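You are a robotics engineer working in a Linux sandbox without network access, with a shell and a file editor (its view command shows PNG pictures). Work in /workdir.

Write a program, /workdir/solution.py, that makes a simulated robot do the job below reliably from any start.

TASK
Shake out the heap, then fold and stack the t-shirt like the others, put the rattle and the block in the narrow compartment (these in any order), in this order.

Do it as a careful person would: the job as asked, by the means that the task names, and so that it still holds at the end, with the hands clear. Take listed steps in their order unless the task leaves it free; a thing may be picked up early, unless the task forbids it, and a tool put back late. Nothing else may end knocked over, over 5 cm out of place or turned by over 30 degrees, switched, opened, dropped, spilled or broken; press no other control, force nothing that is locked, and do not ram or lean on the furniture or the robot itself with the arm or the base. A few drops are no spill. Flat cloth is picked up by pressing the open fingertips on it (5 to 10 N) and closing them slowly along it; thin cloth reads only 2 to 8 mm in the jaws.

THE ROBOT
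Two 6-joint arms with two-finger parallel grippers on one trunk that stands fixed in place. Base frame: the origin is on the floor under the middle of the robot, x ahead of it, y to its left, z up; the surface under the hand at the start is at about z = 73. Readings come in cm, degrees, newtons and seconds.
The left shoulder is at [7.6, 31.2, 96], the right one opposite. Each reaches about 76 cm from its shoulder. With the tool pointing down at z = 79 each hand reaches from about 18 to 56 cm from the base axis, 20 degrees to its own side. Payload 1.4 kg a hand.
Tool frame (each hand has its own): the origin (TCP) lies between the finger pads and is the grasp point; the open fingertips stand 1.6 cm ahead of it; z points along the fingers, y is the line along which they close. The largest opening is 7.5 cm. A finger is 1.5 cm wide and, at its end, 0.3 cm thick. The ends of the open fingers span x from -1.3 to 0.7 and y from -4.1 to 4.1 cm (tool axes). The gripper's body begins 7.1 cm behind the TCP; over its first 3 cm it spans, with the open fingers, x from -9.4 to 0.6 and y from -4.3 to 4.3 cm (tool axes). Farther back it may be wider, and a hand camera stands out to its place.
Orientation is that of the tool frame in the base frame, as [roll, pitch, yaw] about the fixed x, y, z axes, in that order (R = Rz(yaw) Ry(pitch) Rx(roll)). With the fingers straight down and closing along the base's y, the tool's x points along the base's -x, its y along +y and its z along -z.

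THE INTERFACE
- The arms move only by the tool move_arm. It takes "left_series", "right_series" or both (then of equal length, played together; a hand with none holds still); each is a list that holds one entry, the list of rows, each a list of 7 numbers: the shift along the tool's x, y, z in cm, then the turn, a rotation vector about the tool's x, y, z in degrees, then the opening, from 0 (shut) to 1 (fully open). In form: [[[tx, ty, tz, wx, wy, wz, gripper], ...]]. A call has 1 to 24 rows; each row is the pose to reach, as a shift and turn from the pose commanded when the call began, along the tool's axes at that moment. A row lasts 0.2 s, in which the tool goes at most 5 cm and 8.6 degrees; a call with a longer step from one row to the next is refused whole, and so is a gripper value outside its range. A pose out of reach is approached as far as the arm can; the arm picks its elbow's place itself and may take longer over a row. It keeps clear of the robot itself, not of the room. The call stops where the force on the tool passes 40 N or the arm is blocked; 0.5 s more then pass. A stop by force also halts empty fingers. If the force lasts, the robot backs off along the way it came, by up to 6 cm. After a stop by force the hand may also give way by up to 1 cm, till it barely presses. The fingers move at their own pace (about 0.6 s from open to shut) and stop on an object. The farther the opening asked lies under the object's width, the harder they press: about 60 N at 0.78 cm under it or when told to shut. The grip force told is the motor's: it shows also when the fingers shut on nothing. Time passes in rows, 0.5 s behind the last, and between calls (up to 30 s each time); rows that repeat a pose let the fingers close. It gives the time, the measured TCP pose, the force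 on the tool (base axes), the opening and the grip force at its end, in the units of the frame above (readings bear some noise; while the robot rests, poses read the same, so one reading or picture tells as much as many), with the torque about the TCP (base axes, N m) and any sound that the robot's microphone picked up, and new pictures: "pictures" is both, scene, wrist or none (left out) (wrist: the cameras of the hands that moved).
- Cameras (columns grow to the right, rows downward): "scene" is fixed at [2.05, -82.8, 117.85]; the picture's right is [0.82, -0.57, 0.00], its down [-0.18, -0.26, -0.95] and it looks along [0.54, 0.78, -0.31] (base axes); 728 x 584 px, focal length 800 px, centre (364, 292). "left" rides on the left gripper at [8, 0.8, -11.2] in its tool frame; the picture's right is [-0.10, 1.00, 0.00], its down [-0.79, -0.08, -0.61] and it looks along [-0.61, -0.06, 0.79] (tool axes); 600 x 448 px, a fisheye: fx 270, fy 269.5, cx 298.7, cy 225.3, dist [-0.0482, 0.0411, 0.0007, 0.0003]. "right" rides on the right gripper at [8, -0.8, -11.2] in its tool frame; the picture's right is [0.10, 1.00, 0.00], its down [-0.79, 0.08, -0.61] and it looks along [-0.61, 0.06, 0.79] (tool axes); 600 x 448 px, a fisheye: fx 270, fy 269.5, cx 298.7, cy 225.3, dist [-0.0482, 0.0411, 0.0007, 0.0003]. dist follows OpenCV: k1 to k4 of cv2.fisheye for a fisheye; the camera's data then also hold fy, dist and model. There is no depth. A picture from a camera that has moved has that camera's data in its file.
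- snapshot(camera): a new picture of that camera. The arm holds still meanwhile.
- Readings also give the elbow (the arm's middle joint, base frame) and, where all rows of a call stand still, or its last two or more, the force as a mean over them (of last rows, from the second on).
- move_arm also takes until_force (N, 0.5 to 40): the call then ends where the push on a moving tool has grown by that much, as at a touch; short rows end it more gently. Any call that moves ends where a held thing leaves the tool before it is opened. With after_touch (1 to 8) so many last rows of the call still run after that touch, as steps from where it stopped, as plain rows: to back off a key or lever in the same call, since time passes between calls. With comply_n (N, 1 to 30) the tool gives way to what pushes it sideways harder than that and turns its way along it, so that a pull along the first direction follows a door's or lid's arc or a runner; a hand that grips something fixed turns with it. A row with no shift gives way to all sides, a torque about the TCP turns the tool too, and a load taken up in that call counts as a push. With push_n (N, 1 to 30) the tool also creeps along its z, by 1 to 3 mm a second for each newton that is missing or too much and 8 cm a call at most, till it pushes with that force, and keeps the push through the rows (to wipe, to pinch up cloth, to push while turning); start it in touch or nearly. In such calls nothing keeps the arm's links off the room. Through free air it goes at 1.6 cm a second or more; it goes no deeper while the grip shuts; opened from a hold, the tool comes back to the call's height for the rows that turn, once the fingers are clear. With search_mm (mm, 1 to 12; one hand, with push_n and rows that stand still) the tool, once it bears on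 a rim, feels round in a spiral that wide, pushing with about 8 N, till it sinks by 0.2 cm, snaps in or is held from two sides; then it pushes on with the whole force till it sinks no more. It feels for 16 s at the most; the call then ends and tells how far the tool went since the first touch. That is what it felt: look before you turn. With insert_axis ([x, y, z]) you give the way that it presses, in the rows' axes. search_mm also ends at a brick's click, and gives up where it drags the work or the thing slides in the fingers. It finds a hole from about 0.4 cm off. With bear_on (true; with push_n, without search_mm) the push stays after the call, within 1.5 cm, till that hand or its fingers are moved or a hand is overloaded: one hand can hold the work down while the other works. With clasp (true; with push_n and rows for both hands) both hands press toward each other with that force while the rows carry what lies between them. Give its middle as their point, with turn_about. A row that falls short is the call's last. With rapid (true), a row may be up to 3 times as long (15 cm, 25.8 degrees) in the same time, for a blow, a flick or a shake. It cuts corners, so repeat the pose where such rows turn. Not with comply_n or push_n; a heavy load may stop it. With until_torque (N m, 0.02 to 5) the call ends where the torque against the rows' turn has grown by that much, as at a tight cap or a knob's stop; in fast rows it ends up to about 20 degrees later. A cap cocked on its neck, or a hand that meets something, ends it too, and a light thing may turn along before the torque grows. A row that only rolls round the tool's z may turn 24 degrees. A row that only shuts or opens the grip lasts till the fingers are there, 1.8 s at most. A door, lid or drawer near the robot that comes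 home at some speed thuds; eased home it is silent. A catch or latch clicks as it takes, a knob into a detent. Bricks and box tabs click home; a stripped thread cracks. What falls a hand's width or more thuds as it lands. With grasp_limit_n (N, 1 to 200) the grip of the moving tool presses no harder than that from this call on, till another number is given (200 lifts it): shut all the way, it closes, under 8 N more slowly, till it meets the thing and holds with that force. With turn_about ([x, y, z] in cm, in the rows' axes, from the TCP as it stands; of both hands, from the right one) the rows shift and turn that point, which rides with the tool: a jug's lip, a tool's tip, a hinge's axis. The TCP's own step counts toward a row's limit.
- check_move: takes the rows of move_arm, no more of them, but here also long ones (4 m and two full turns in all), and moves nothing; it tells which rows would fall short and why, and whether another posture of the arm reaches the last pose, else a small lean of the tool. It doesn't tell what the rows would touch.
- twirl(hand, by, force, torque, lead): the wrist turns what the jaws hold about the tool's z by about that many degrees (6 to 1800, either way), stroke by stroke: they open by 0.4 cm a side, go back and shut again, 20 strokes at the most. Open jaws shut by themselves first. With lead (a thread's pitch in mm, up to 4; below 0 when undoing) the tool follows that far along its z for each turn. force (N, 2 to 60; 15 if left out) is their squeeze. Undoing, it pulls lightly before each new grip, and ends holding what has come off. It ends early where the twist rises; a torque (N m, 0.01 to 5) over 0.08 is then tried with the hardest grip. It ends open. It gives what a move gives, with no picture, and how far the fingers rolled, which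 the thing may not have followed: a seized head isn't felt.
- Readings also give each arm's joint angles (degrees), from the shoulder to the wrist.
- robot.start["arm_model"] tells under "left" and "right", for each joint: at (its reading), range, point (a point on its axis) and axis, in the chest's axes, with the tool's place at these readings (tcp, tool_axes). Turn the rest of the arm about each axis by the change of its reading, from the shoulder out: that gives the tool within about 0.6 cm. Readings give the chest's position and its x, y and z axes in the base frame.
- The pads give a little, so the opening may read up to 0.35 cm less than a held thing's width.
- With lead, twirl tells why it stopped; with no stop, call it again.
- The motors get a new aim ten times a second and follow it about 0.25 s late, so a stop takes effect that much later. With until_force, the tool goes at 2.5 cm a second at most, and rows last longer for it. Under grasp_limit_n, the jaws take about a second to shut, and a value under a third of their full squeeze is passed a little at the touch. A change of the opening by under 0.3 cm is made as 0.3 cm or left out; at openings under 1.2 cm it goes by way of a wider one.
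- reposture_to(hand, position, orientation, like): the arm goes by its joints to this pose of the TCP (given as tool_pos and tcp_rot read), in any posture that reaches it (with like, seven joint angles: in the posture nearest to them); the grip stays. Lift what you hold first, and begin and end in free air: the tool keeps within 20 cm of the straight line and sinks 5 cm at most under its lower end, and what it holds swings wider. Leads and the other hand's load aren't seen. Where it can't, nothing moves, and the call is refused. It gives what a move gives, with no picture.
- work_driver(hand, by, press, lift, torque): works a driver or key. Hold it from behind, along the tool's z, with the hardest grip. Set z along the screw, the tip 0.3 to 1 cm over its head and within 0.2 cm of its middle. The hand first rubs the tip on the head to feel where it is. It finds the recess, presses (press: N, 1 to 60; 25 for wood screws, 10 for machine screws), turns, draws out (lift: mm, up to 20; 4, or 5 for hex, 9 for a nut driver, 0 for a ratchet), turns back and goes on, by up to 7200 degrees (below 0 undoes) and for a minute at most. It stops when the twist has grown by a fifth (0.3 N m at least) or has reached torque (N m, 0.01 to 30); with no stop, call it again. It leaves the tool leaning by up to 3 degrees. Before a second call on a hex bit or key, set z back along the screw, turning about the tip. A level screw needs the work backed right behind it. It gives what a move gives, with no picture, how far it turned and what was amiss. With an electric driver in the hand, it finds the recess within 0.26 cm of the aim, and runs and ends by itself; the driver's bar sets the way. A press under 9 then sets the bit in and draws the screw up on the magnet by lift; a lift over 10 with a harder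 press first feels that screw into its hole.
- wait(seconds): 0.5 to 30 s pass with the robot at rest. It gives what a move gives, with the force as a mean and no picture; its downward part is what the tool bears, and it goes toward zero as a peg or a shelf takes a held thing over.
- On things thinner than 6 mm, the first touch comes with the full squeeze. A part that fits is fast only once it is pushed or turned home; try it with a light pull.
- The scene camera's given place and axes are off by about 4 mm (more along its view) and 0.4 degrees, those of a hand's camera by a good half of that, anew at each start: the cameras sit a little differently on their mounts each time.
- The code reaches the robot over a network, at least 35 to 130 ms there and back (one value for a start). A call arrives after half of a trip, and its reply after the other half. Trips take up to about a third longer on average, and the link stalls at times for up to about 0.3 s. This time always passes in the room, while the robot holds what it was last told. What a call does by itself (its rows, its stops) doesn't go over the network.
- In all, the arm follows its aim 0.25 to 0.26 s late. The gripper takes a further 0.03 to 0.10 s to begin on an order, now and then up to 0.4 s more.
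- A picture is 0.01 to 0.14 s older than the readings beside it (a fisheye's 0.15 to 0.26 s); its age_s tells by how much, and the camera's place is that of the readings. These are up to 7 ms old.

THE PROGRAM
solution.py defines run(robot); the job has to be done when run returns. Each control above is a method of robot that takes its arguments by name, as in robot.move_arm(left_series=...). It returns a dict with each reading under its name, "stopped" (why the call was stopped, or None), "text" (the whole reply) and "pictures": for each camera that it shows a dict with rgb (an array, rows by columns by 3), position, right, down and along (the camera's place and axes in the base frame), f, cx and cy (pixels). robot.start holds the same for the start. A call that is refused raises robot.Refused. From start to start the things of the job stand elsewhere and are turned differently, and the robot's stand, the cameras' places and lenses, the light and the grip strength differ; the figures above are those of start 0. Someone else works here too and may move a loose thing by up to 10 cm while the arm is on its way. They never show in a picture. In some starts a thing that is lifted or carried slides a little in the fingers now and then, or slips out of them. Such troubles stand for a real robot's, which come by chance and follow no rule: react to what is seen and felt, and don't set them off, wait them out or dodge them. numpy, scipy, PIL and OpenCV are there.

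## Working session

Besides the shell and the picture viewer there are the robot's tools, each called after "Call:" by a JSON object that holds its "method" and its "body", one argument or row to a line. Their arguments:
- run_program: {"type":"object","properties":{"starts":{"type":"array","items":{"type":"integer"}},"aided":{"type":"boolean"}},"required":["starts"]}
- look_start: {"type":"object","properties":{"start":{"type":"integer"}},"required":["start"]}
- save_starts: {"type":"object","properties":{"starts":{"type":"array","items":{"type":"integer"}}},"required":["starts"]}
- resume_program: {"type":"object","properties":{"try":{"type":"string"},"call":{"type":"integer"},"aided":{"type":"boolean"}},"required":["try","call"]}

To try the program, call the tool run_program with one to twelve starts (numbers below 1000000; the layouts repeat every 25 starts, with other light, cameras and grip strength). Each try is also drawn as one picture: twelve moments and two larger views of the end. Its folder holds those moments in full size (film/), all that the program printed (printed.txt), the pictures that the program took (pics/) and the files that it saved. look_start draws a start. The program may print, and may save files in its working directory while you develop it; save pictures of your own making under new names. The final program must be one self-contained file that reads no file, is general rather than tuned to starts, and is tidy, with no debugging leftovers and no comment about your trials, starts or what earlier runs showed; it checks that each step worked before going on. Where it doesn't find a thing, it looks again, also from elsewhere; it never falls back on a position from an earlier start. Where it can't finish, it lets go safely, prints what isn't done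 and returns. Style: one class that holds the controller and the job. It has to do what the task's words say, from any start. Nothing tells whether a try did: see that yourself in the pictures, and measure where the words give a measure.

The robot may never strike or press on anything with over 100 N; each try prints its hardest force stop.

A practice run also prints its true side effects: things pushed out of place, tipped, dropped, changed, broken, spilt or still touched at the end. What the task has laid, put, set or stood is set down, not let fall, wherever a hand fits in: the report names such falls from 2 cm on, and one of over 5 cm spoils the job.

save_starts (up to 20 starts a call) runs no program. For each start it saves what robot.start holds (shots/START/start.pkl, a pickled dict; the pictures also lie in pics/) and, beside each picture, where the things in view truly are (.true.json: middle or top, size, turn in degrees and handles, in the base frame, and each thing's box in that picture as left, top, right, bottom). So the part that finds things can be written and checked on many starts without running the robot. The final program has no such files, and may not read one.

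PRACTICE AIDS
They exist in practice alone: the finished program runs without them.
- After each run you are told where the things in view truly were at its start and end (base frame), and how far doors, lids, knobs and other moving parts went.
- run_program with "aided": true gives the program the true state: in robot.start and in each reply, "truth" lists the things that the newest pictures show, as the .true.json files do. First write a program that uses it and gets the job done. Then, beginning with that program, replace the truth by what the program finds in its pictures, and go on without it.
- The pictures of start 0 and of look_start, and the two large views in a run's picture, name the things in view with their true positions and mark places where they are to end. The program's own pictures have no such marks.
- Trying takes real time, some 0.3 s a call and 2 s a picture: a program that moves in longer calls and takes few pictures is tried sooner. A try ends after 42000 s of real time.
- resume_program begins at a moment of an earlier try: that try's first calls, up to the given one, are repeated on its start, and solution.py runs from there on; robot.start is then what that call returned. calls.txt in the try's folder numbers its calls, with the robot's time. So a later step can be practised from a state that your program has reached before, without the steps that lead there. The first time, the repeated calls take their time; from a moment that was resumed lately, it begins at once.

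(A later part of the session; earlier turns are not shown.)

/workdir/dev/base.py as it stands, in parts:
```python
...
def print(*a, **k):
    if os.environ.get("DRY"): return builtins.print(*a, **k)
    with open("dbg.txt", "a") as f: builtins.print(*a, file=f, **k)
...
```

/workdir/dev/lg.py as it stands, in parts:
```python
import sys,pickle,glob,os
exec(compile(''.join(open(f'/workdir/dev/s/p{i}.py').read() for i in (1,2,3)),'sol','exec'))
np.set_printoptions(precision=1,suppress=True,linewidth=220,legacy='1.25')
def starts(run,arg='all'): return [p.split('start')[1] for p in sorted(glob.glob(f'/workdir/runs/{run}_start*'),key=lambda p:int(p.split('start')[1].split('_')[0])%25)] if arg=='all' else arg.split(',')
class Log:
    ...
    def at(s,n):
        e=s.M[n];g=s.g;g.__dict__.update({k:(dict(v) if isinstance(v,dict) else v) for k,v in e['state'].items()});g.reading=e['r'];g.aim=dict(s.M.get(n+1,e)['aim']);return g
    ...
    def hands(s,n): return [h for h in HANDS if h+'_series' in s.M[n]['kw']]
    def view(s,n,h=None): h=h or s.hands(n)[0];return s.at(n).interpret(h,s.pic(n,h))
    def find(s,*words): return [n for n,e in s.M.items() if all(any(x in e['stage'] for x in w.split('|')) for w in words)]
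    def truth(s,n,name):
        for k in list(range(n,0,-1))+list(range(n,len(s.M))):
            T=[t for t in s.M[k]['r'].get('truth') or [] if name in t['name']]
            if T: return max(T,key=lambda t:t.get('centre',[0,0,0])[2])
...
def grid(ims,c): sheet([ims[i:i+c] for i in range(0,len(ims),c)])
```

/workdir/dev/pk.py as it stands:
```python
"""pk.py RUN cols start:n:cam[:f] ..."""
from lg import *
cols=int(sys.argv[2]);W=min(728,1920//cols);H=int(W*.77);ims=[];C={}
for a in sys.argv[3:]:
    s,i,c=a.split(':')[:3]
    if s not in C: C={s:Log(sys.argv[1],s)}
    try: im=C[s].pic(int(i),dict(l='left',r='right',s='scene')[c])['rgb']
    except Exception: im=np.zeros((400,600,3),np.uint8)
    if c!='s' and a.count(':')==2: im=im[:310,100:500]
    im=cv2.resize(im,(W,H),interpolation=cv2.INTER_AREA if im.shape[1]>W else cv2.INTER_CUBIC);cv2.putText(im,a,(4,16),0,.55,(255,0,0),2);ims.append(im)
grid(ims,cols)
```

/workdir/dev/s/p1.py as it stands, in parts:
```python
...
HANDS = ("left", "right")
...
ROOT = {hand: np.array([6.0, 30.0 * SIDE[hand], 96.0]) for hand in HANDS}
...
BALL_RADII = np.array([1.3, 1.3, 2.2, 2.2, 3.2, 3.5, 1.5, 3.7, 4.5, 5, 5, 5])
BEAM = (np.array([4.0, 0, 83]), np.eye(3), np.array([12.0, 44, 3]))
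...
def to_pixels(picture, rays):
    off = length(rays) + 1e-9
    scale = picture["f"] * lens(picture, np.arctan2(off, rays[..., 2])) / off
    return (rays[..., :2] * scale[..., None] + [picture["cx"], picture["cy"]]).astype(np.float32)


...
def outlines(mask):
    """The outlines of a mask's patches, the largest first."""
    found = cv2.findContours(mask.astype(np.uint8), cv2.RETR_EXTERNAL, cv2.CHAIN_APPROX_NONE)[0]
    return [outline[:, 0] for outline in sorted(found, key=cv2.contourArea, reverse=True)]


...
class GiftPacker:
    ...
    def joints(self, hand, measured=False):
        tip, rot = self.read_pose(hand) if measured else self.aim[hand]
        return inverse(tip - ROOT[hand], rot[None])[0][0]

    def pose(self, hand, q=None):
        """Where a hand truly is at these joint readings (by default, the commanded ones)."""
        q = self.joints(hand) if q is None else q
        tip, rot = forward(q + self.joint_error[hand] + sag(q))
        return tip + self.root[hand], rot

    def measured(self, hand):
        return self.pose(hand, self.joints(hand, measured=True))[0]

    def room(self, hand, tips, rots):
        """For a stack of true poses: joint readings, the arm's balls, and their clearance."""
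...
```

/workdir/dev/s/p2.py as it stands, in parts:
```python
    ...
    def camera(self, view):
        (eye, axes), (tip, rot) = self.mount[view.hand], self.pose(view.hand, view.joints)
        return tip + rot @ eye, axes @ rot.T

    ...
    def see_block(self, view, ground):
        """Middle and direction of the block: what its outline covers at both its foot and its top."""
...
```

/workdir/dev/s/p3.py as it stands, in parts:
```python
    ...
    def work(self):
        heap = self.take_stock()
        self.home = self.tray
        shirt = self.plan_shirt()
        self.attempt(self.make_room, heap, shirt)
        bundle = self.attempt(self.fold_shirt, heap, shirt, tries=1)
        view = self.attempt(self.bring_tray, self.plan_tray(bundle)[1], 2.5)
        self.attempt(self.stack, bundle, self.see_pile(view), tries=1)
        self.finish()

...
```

View /tmp/v.png

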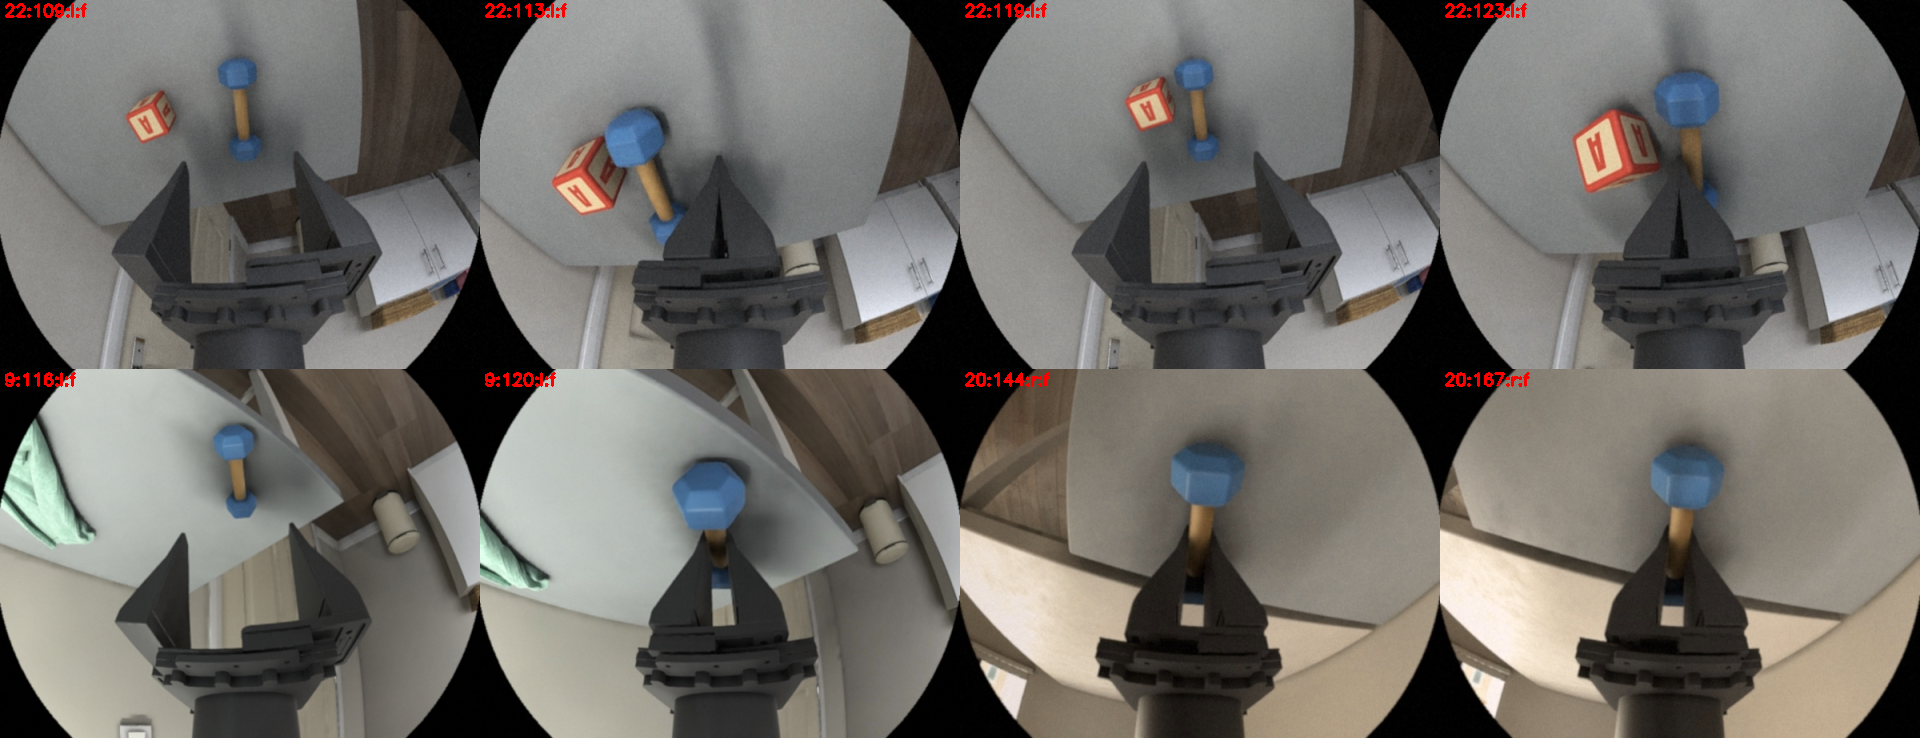

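```bash
cd /workdir/dev; cat > /tmp/a.py <<'E'
import sys; sys.path.insert(0,'/workdir/dev')
from lg import *
ims=[]
for s in ('9','4'):
    L=Log('020',s);p=None
    for n in L.M:
        T=[t['centre'] for t in L.M[n]['r'].get('truth') or [] if 'block' in t['name']]
        if T and (p is None or np.linalg.norm(np.array(T[0])-p)>1): print(s,n,L.M[n]['stage'][:1],T[0]);p=np.array(T[0])
    B=np.array(L.truth(5,'block')['centre']);print(L.M[25]['state']['toys'],L.truth(5,'green')['centre'],L.truth(5,'rattle')['centre'])
    for n in L.find('look','take_stock'):
        for h in L.hands(n):
            v=L.view(n,h);eye,ax=L.g.camera(v);u=to_pixels(v.picture,(B-eye)@ax.T).astype(int)
            if 20<u[0]<580 and 20<u[1]<300 and n+1 not in L.find('look'):
                im=cv2.getRectSubPix(v.picture['rgb'],(60,60),(float(u[0]),float(u[1])));m=cv2.getRectSubPix(v.red.astype(np.uint8)*255,(60,60),(float(u[0]),float(u[1])))
                im=cv2.resize(im,(190,190),interpolation=cv2.INTER_CUBIC);m=cv2.resize(m,(190,190))>127
                cv2.drawContours(im,outlines(m),-1,(255,255,0),1);cv2.putText(im,f'{s}:{n}{h[0]} {L.g.see_block(v,v.table) is not None} {L.g.see_block(v,None) is not None}',(2,12),0,.45,(255,0,0),1);ims.append(im)
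grid(ims,10)
E
python /tmp/a.py
```

```text
9 1 ['take_stock'] [51.2, 21.8, 74.9]
9 45 ['shake_out'] [41.1, 27.9, 44.2]
9 46 ['shake_out'] [-8.1, 130.8, 7.2]
9 47 ['shake_out'] [1.7, 142.7, 1.9]
{'rattle': (array([67.2, 15.3, 74.6]), array([0.1, 1. , 0. ]))} [49.6, -5.7, 75.3] [67.6, 14.9, 74.6]
4 1 ['take_stock'] [71.0, 4.5, 74.9]
{'rattle': (array([ 70.6, -25.1,  74.6]), array([0.9, 0.5, 0. ]))} [35.3, -29.7, 75.3] [70.5, -25.7, 74.6]
```

View /tmp/v.png

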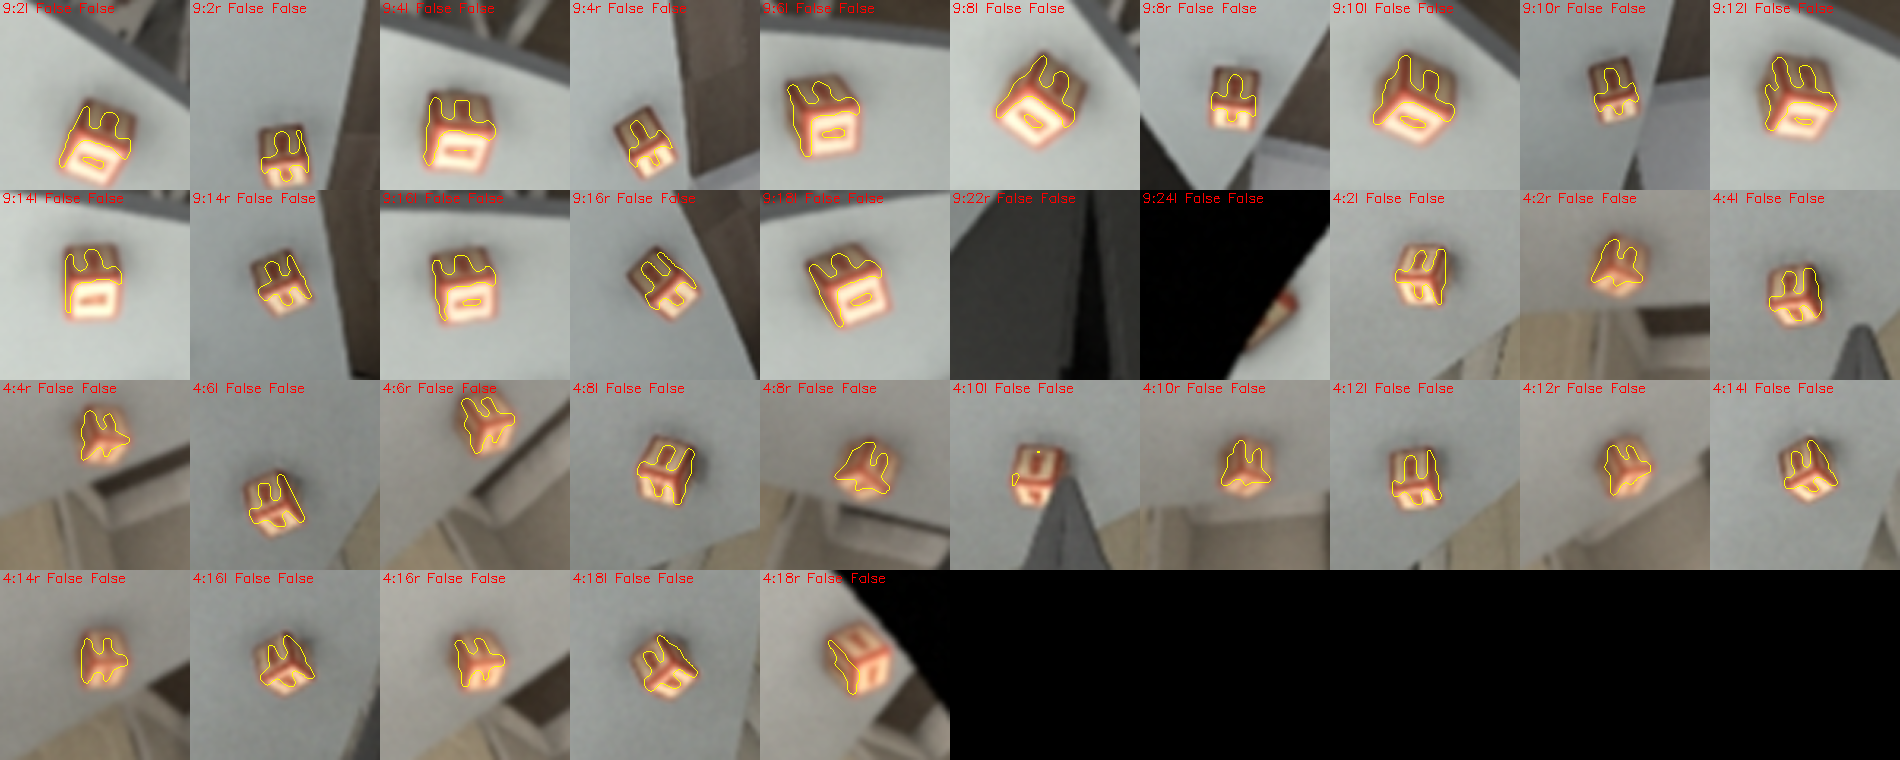

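```bash
cd /workdir/dev; cat > cuts.py <<'E'
from lg import *
NAMES='c1 c2 r1 r2 body wrist cam motor joint fa1 fa2 elbow'.split()
for s in starts(*sys.argv[1:3]):
    L=Log(sys.argv[1],s)
    for n,e in L.M.items():
        r=e['r'];cut=[f'{k}:{v}' for k,v in r.items() if 'out of reach' in k]
        g=L.at(n);B=[g.room(h,g.pose(h,g.joints(h,True))[0],g.pose(h,g.joints(h,True))[1][None])[1][0] for h in HANDS]
        D=np.linalg.norm(B[0][:,None]-B[1],axis=2)-BALL_RADII[:,None]-BALL_RADII;i,j=np.unravel_index(D.argmin(),D.shape)
        if cut or D.min()<float(sys.argv[3]): print(s,n,e['stage'][:1],e['stage'][-1:],f'gap {D.min():.1f} {NAMES[i]}-{NAMES[j]}',*[f'{g.measured(h)} q{np.int32(g.joints(h,True))}' for h in HANDS if cut],' '.join(cut)[12:150])
E
python cuts.py 020 all 2.5; python pk.py 020 4 10:124:s 10:125:s 10:127:s 10:129:s
```

```text
8 12 ['take_stock'] ['travel'] gap 2.5 motor-fa2 
8 13 ['take_stock'] ['look'] gap 2.4 motor-fa2 
10 129 ['stack'] ['release'] gap 5.2 c1-motor [ 31.2 -17.9  80.3] q[-50  51  77  31 -46 -77] [ 21.9 -33.2  79.5] q[ 12  -2 153  39 -32 -99] ut of reach, approached as far as the arm can:row 2 (row 2: the arm would meet the robot's body; short by 2.2 cm and 1.0 degrees)
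10 130 ['stack'] ['release'] gap 5.2 c1-motor [ 31.1 -17.6  80.8] q[-50  49  77  32 -46 -77] [ 21.9 -33.2  79.5] q[ 12  -2 153  39 -32 -99] ut of reach, approached as far as the arm can:row 1 (row 1: the arm would meet the robot's body; short by 1.7 cm and 1.0 degrees)
10 131 ['stack'] ['release'] gap 5.2 c1-motor [ 30.9 -17.4  81. ] q[-50  49  78  32 -46 -77] [ 21.9 -33.2  79.5] q[ 12  -2 153  39 -32 -99] ut of reach, approached as far as the arm can:row 1 (row 1: the arm would meet the robot's body; short by 1.1 cm and 1.0 degrees)
18 56 ['smooth'] ['brush'] gap 5.2 elbow-motor [58.2 15.2 73.7] q[ -4  73  48  49 -48 -77] [35.1 37.  75.3] q[70 85 36 -6 -8 36] ut of reach, approached as far as the arm can:row 16 (row 16: the arm would meet the other arm; short by 1.6 cm and 9.0 degrees)
18 57 ['smooth'] ['brush'] gap 5.1 elbow-motor [58.2 15.2 73.7] q[ -4  73  48  49 -48 -77] [35.1 37.  75.3] q[70 85 36 -6 -8 36] ut of reach, approached as far as the arm can:row 1 (row 1: the arm would meet the other arm; short by 0.9 cm and 4.0 degrees)
18 58 ['smooth'] ['brush'] gap 5.1 elbow-motor [58.2 15.2 73.7] q[ -4  73  48  49 -48 -77] [35.1 37.  75.3] q[70 85 36 -6 -8 36] ut of reach, approached as far as the arm can:row 1 (row 1: the arm would meet the other arm; short by 0.5 cm and 3.0 degrees)
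```

View /tmp/v.png

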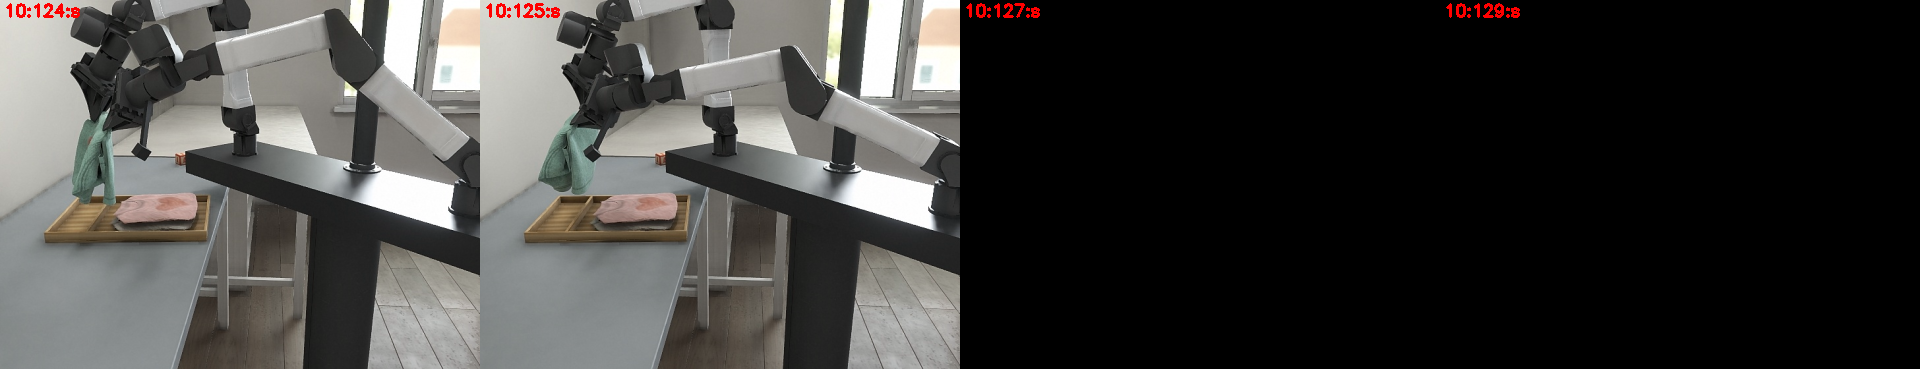

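```bash
cd /workdir/dev; cat > /tmp/a.py <<'E'
import sys; sys.path.insert(0,'/workdir/dev')
from lg import *
L=Log('020','10')
for n in (127,128,129):
    g=L.at(n);p,R=g.pose('right',g.joints('right',True));B=g.room('right',p,R[None])[1][0]
    print(L.M[n]['stage'],p,np.linalg.norm(np.maximum(np.abs(B-BEAM[0])-BEAM[2],0),axis=1)-BALL_RADII,[k[:8] for k in L.M[n]['r'] if 'out of' in k],R[:,1],R[:,2])
    p,R=g.pose('left',g.joints('left',True));B=g.room('left',p,R[None])[1][0];print(np.linalg.norm(np.maximum(np.abs(B-BEAM[0])-BEAM[2],0),axis=1)-BALL_RADII,B[6])
L=Log('020','18');g=L.at(56)
P={h:g.pose(h,g.joints(h,True)) for h in HANDS};B={h:g.room(h,P[h][0],P[h][1][None])[1][0] for h in HANDS}
print(B['right']);el=B['left'][-1];print(el)
for t in (1,.75,.5,.25): print(t,np.linalg.norm(B['right']-(ROOT['left']+(el-ROOT['left'])*t),axis=1)-BALL_RADII-5)
E
python /tmp/a.py; cat dry2.py dall.sh ed.py
```

```text
['stack', 'settle'] [ 23.9 -33.6  79.4] [10.2  6.1  9.4  4.   7.2  9.7  5.5 12.4 15.2 19.4 25.5 31.6] [] [1. 0. 0.] [ 0.  -0.6 -0.8]
[16.  12.2 18.2 13.5 16.4 18.3 25.4 21.6 18.  16.8 17.7 20.1] [42.9 -9.4 81. ]
['stack', 'release', 'jaws'] [ 23.9 -33.7  79.8] [10.6  6.6  9.7  4.4  7.6 10.1  5.5 12.7 15.7 19.6 25.6 31.6] [] [1.  0.1 0. ] [ 0.  -0.6 -0.8]
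[15.9 12.1 18.2 13.5 16.4 18.3 25.4 21.5 18.  16.7 17.5 19.8] [42.9 -9.4 80.7]
['stack', 'release'] [ 21.9 -33.2  79.5] [ 9.2  5.6  8.4  3.6  6.8  9.6  4.2 11.8 15.4 19.5 25.5 31.6] ['right ha'] [ 1.   0.  -0.1] [-0.  -0.5 -0.8]
[15.6 11.9 17.5 12.7 16.1 18.5 23.9 21.8 19.7 18.6 19.5 21.7] [41.4 -5.9 82.8]
[[26.  35.7 83.4]
 [30.  34.9 86.3]
 [26.1 31.9 81. ]
 [31.3 31.  84.7]
 [27.1 28.8 84.4]
 [25.  25.4 86.5]
 [32.2 21.2 75.3]
 [26.  28.  91. ]
 [23.  19.5 89.7]
 [20.4 12.  92.5]
 [17.8  4.5 95.3]
 [15.1 -3.  98.1]]
[ 31.2  28.1 103.9]
1 [16.2 12.6 16.5 12.2 11.7 10.1 22.9  5.2  9.  12.5 18.4 25.4]
0.75 [13.6 11.4 14.  11.3  9.4  7.2 22.   2.3  5.8  9.6 15.9 23.2]
0.5 [13.  12.5 13.4 12.7  9.5  6.8 22.7  2.9  5.2  8.7 15.  22.3]
0.25 [14.6 15.6 14.8 16.  11.9  9.1 24.8  6.7  7.3 10.1 15.8 22.6]
"""dry2.py layouts [v]: the job on a kinematic stand-in with perfect sight"""
import sys,pickle,time,inspect,traceback
exec(compile(''.join(open(f'/workdir/dev/s/p{i}.py').read() for i in (1,2,3)),'sol','exec'))
np.set_printoptions(precision=1,suppress=True,linewidth=200,legacy='1.25')
LAY=pickle.load(open('/workdir/dev/layouts.pkl','rb'));V=len(sys.argv)>2
def stage():
    f=sys._getframe();n=[]
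    while f: 
        if f.f_code.co_filename=='sol': n.append(f.f_code.co_name)
        f=f.f_back
    return [x for x in n[::-1] if x not in ('run','send','drive','trace','<lambda>','<genexpr>','attempt','work','fold_shirt','finish')]
class Fake:
    class Refused(Exception): pass
    def __init__(s,st):
        s.start=st;s.cur=dict(st);s.t=0;s.notes={};s.times={};s.rows=[]
        s.p={h:(np.array(st[h+'_tool_pos']),turn('xyz',*st[h+'_tcp_rot'])) for h in HANDS}
    def note(s,k,v): k='.'.join(stage()[:1]+stage()[1:][-1:])+':'+k;s.notes[k]=min(s.notes.get(k,1e9),round(float(v),1))
    def move_arm(s,**kw):
        k=3 if kw.get('rapid') else 1;P0=dict(s.p);H=[h for h in HANDS if h+'_series' in kw];n=len(kw[H[0]+'_series'][0]);assert 0<n<=24
        for i in range(n):
            for h in H:
                r=np.array(kw[h+'_series'][0][i]);p0,R0=P0[h];p,R=p0+R0@r[:3],R0@about(r[3:6]);assert 0<=r[6]<=1
                assert np.linalg.norm(p-s.p[h][0])<=5*k and np.linalg.norm(rotation_vector(R@s.p[h][1].T))<=8.6*k,('step',np.linalg.norm(p-s.p[h][0]),np.linalg.norm(rotation_vector(R@s.p[h][1].T)))
                s.p[h]=(p,R);s.cur[h+'_tool_pos']=list(p);s.cur[h+'_tcp_rot']=list(Rotation.from_matrix(R).as_euler('xyz',degrees=True));s.cur[h+'_grip_width']=max(.8,7.5*r[6])
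            B={h:s.g.room(h,s.p[h][0]-s.p[h][1]@TCP,s.p[h][1][None]) for h in HANDS}
            s.rows.append((stage(),dict(s.p),{h:B[h][0][0] for h in HANDS}))
            for h in H:
                q=B[h][0][0];over=np.maximum(q-JOINT_HIGH,JOINT_LOW-q).max()
                if -50<B[h][2][0]<-.8 and 'lower' not in stage() and 'jaws' not in stage(): s.note(h[0]+'gap',B[h][2][0])
                if over>3: s.note(h[0]+'lim',-over)
                if s.g.table is not None and s.g.from_wall(s.p[h][0])<1.5: s.note('wall',s.g.from_wall(s.p[h][0]))
            a=arms_gap(B['left'][1][0],B['right'][1][0])
            if a<2: s.note('arms',a)
        s.t+=.2*n+.6;s.times[stage()[0]]=s.times.get(stage()[0],0)+.2*n+.6;s.cur['stopped']=None;return dict(s.cur)
def poly(frame,P):
    X=spot(frame,*np.array(P,float).T);m=np.zeros(GRID.shape[:2],np.uint8);cv2.fillPoly(m,[((X-GRID[0,0])[:,1::-1]*CELLS_PER_CM).astype(np.int32)],1);return GRID[m>0].astype(float)
def sym(h): h=np.array(h,float);return np.r_[h,h[::-1]*[-1,1]]
HEAP=(np.array([(80,762),(100,742),(92,700),(100,655),(185,650),(235,610),(295,568),(308,598),(350,612),(388,648),(383,678),(342,688),(340,862),(290,865),(260,838),(195,822),(162,843)])-[240,720])/14*[1,-1]
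class Dry(GiftPacker):
    def look(s,hands): s.send({h:[s.aim[h]] for h in hands});return [None]*len(hands)
    def calibrate(s,v): return dict(heap=s.heap0[0])
    def see_table(s,*a): f=toward(s.L['yaw']);return f*(s.L['off']+26)+left_of(f)*(s.heap0[0]@left_of(f)-4),f
    def see_tray(s,v): return s.tray or (at(np.array(s.L['tray']['centre']),0),toward(s.L['tray']['yaw']+90))
    def see_pile(s,v): return spot(s.tray,0,PILE_IN_TRAY),s.tray[1]
    def note_toys(s,v): s.toys={**{n:(np.array(s.L[n]['centre']),toward(s.L[n]['yaw'])) for n in TOYS},**s.toys}
    def see_toys(s,*a): return dict(s.toys)
    def plan_shirt(s): s.plan=super().plan_shirt();return s.plan
    def choose(s,o):
        r,c=super().choose(o)
        if c>200 and stage()[-1] not in('effort','slide_tray'): s.robot.note('cost',-c)
        return r,c
    def carry_toy(s,n,*a,**k): p=s.toys[n];super().carry_toy(n,*a,**k);s.moves.append((n,p,s.toys[n]))
    def slide_tray(s,g): s.trays.append(s.tray);super().slide_tray(g)
    def see_cloth(s,v,z):
        st=stage();s.n[st[0]]=n=s.n.get(st[0],0)+1
        if 'pick_heap' in st: return poly((s.heap0[0]+(n-1)*9*unit(ROOT['left']-s.heap0[0]),s.heap0[1]),HEAP)
        if 'fold_sides' in st: return poly(s.plan,np.clip(sym([(10.5,0),(8.7,20),(8.7,36.5),(4.8,38.5)]),[-8.5 if n>2 else -20,-9],[8.5 if n>1 else 20,50]))
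        if 'see_bundle' in st: return poly(s.plan,sym([(8.7,-.5),(8.7,18.7)]))
        return poly(s.plan,SHIRT)
if __name__=='__main__':
  ims=[]
  for k in eval(sys.argv[1]):
    L=LAY[k];r=Fake(L['start']);g=r.g=Dry(r);g.L=L;g.n={};g.moves=[];g.trays=[];c=np.array(L['green']['centre']);g.heap0=c,toward(azimuth(np.array(L['green']['neck'])-c)+23);t=time.time();err=''
    try: g.work()
    except Exception as e: err='EXC '+repr(e)+' '+str([f'{f.name}:{f.lineno}' for f in traceback.extract_tb(e.__traceback__)][2:])
    print(k,'a %.0f'%(azimuth(g.plan[1])%360) if hasattr(g,'plan') else '','T %.0f+%.0f'%(r.t,time.time()-t),'toys',len(g.moves),' '.join(f'{a}={b}' for a,b in r.notes.items()),err,flush=True)
    if V: print({a:round(b) for a,b in r.times.items()})
    im=np.full((360,380,3),255,np.uint8);px=lambda X:np.int32(np.c_[(70-X[:,1])*2.3,(115-X[:,0])*2.3])
    def draw(X,c,w=1): cv2.polylines(im,[px(np.array(X))],True,c,w)
    draw(corners(*g.table,TABLE_SIZE),(0,0,0));draw(corners(*BEAM_OUTLINE),(90,90,90));draw(spot(g.heap0,*HEAP.T),(0,200,0))
    for h in HANDS: draw(ROOT[h]+67.5*toward(np.arange(0,360,5)),(200,200,200))
    if hasattr(g,'plan'): draw(spot(g.plan,*SHIRT.T),(0,120,0),2)
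    for i,T in enumerate(g.trays+[g.tray]*(g.tray is not None)): draw(corners(*T,TRAY_SIZE),(0,120,220),1+(i==0))
    for n,a,b in g.moves:
        col=(255,0,0) if n=='rattle' else (0,0,255);draw(corners(*a,TOY_SIZE[n]),col);draw(corners(*b,TOY_SIZE[n]),col);draw([a[0],b[0]],col)
    cv2.putText(im,str(k),(5,55),0,.8,(0,0,0),2);ims.append(im[30:330])
  ims+=[ims[0]*0]*(-len(ims)%5);cv2.imwrite('/tmp/v.png',np.vstack([np.hstack(ims[i:i+5]) for i in range(0,len(ims),5)]))
  if len(sys.argv)>3:
    for st,P,Q in r.rows:
        if sys.argv[3] in '.'.join(st): print('.'.join(st[1:]),*[f"{(P[h][0]-P[h][1]@TCP).round()} {Q[h].round()}" for h in HANDS],round(float(arms_gap(*[g.room(h,P[h][0]-P[h][1]@TCP,P[h][1][None])[1][0] for h in HANDS])),1))
export OMP_NUM_THREADS=1 OPENBLAS_NUM_THREADS=1; cd /workdir/dev
sed "s#/tmp/v.png#/tmp/v1.png#" dry2.py > /tmp/dry2a.py
python /tmp/dry2a.py "[4,6,8,9,10,13,15,19,20,16]" > /tmp/a.txt & python dry2.py "[0,1,2,3,5,7,11,12,14,17,18,21,22,23,24]" > /tmp/b.txt; wait; cat /tmp/a.txt /tmp/b.txt
python -c "
import cv2,numpy as np;cv2.imwrite('/tmp/v.png',np.vstack([cv2.imread('/tmp/v1.png'),cv2.imread('/tmp/v.png')]))"
import glob
def rep(a,b,n=1):
    hits=[f for f in sorted(glob.glob('/workdir/dev/s/p?.py')) if a in open(f).read()]
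    assert hits and (n==0 or sum(open(f).read().count(a) for f in hits)==n),('no unique match',a[:70],hits)
    for f in hits: t=open(f).read().replace(a,b);open(f,'w').write(t)
def fn(name,new):
    import re
    for f in sorted(glob.glob('/workdir/dev/s/p?.py')):
        L=open(f).read().split('\n')
        for i,l in enumerate(L):
            m=re.match(r'( *)def %s\('%name,l)
            if m:
                j=i+1
                while j<len(L) and (not L[j].strip() or L[j].startswith(m[1]+' ')): j+=1
                while not L[j-1].strip(): j-=1
                if '@staticmethod' in L[i-1]: i-=1
                open(f,'w').write('\n'.join(L[:i]+(new.strip('\n').split('\n') if new else [])+L[j+(not new):]));return
    raise Exception('no fn '+name)
```

```bash
cd /workdir/dev; ls /workdir/runs/020_start20; grep -il "fall\|fell\|dropped" /workdir/runs/020_start*/*.txt; cat > /tmp/a.py <<'E'
import sys; sys.path.insert(0,'/workdir/dev')
from lg import *
for s,n in (('6',60),('0',51)):
    L=Log('020',s);v=L.view(n);p=v.picture
    print([(x,int(np.argmin(v.seen[100:,int(p['cx'])+x])+100-p['cy'])) for x in range(-120,121,20)])
E
python /tmp/a.py; sed -n 1,40p data.py
```

```text
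calls.txt
film
film.png
log2.pkl
pics
printed.txt
solution.py
[(-120, 70), (-100, 70), (-80, 67), (-60, 34), (-40, 1), (-20, -31), (0, -45), (20, -32), (40, 3), (60, 40), (80, 70), (100, 70), (120, 70)]
[(-120, 70), (-100, 70), (-80, 69), (-60, 33), (-40, -2), (-20, -37), (0, -48), (20, -32), (40, 0), (60, 33), (80, 67), (100, 70), (120, 70)]
import sys,glob,pickle,json,numpy as np,cv2,os
from cam import *
from lay import truth
def shots(rng=range(28)):
    for s in rng:
        st=pickle.load(open(f'/workdir/shots/{s}/start.pkl','rb'));T=[]
        for c in ('scene','left','right'): T+=json.load(open(f'/workdir/shots/{s}/pics/000_{c}.true.json'))['things']
        yield f's{s}',st,T
def logs(pre,tags=None):
    for run in sorted(glob.glob(f'/workdir/runs/{pre}*')):
        if not os.path.exists(run+'/log.pkl'): continue
        for i,e in enumerate(pickle.load(open(run+'/log.pkl','rb'))):
            if e['r'].get('pictures') and (tags is None or e['tag'] in tags): yield f"{run.split('/')[-1].replace('_start','.')}:{i}",e['r'],e['r'].get('truth') or []
def find(T,n):
    T=[t for t in T if n in t['name']]
    return max(T,key=lambda t:t.get('centre',[0,0,0])[2]) if T else None
```

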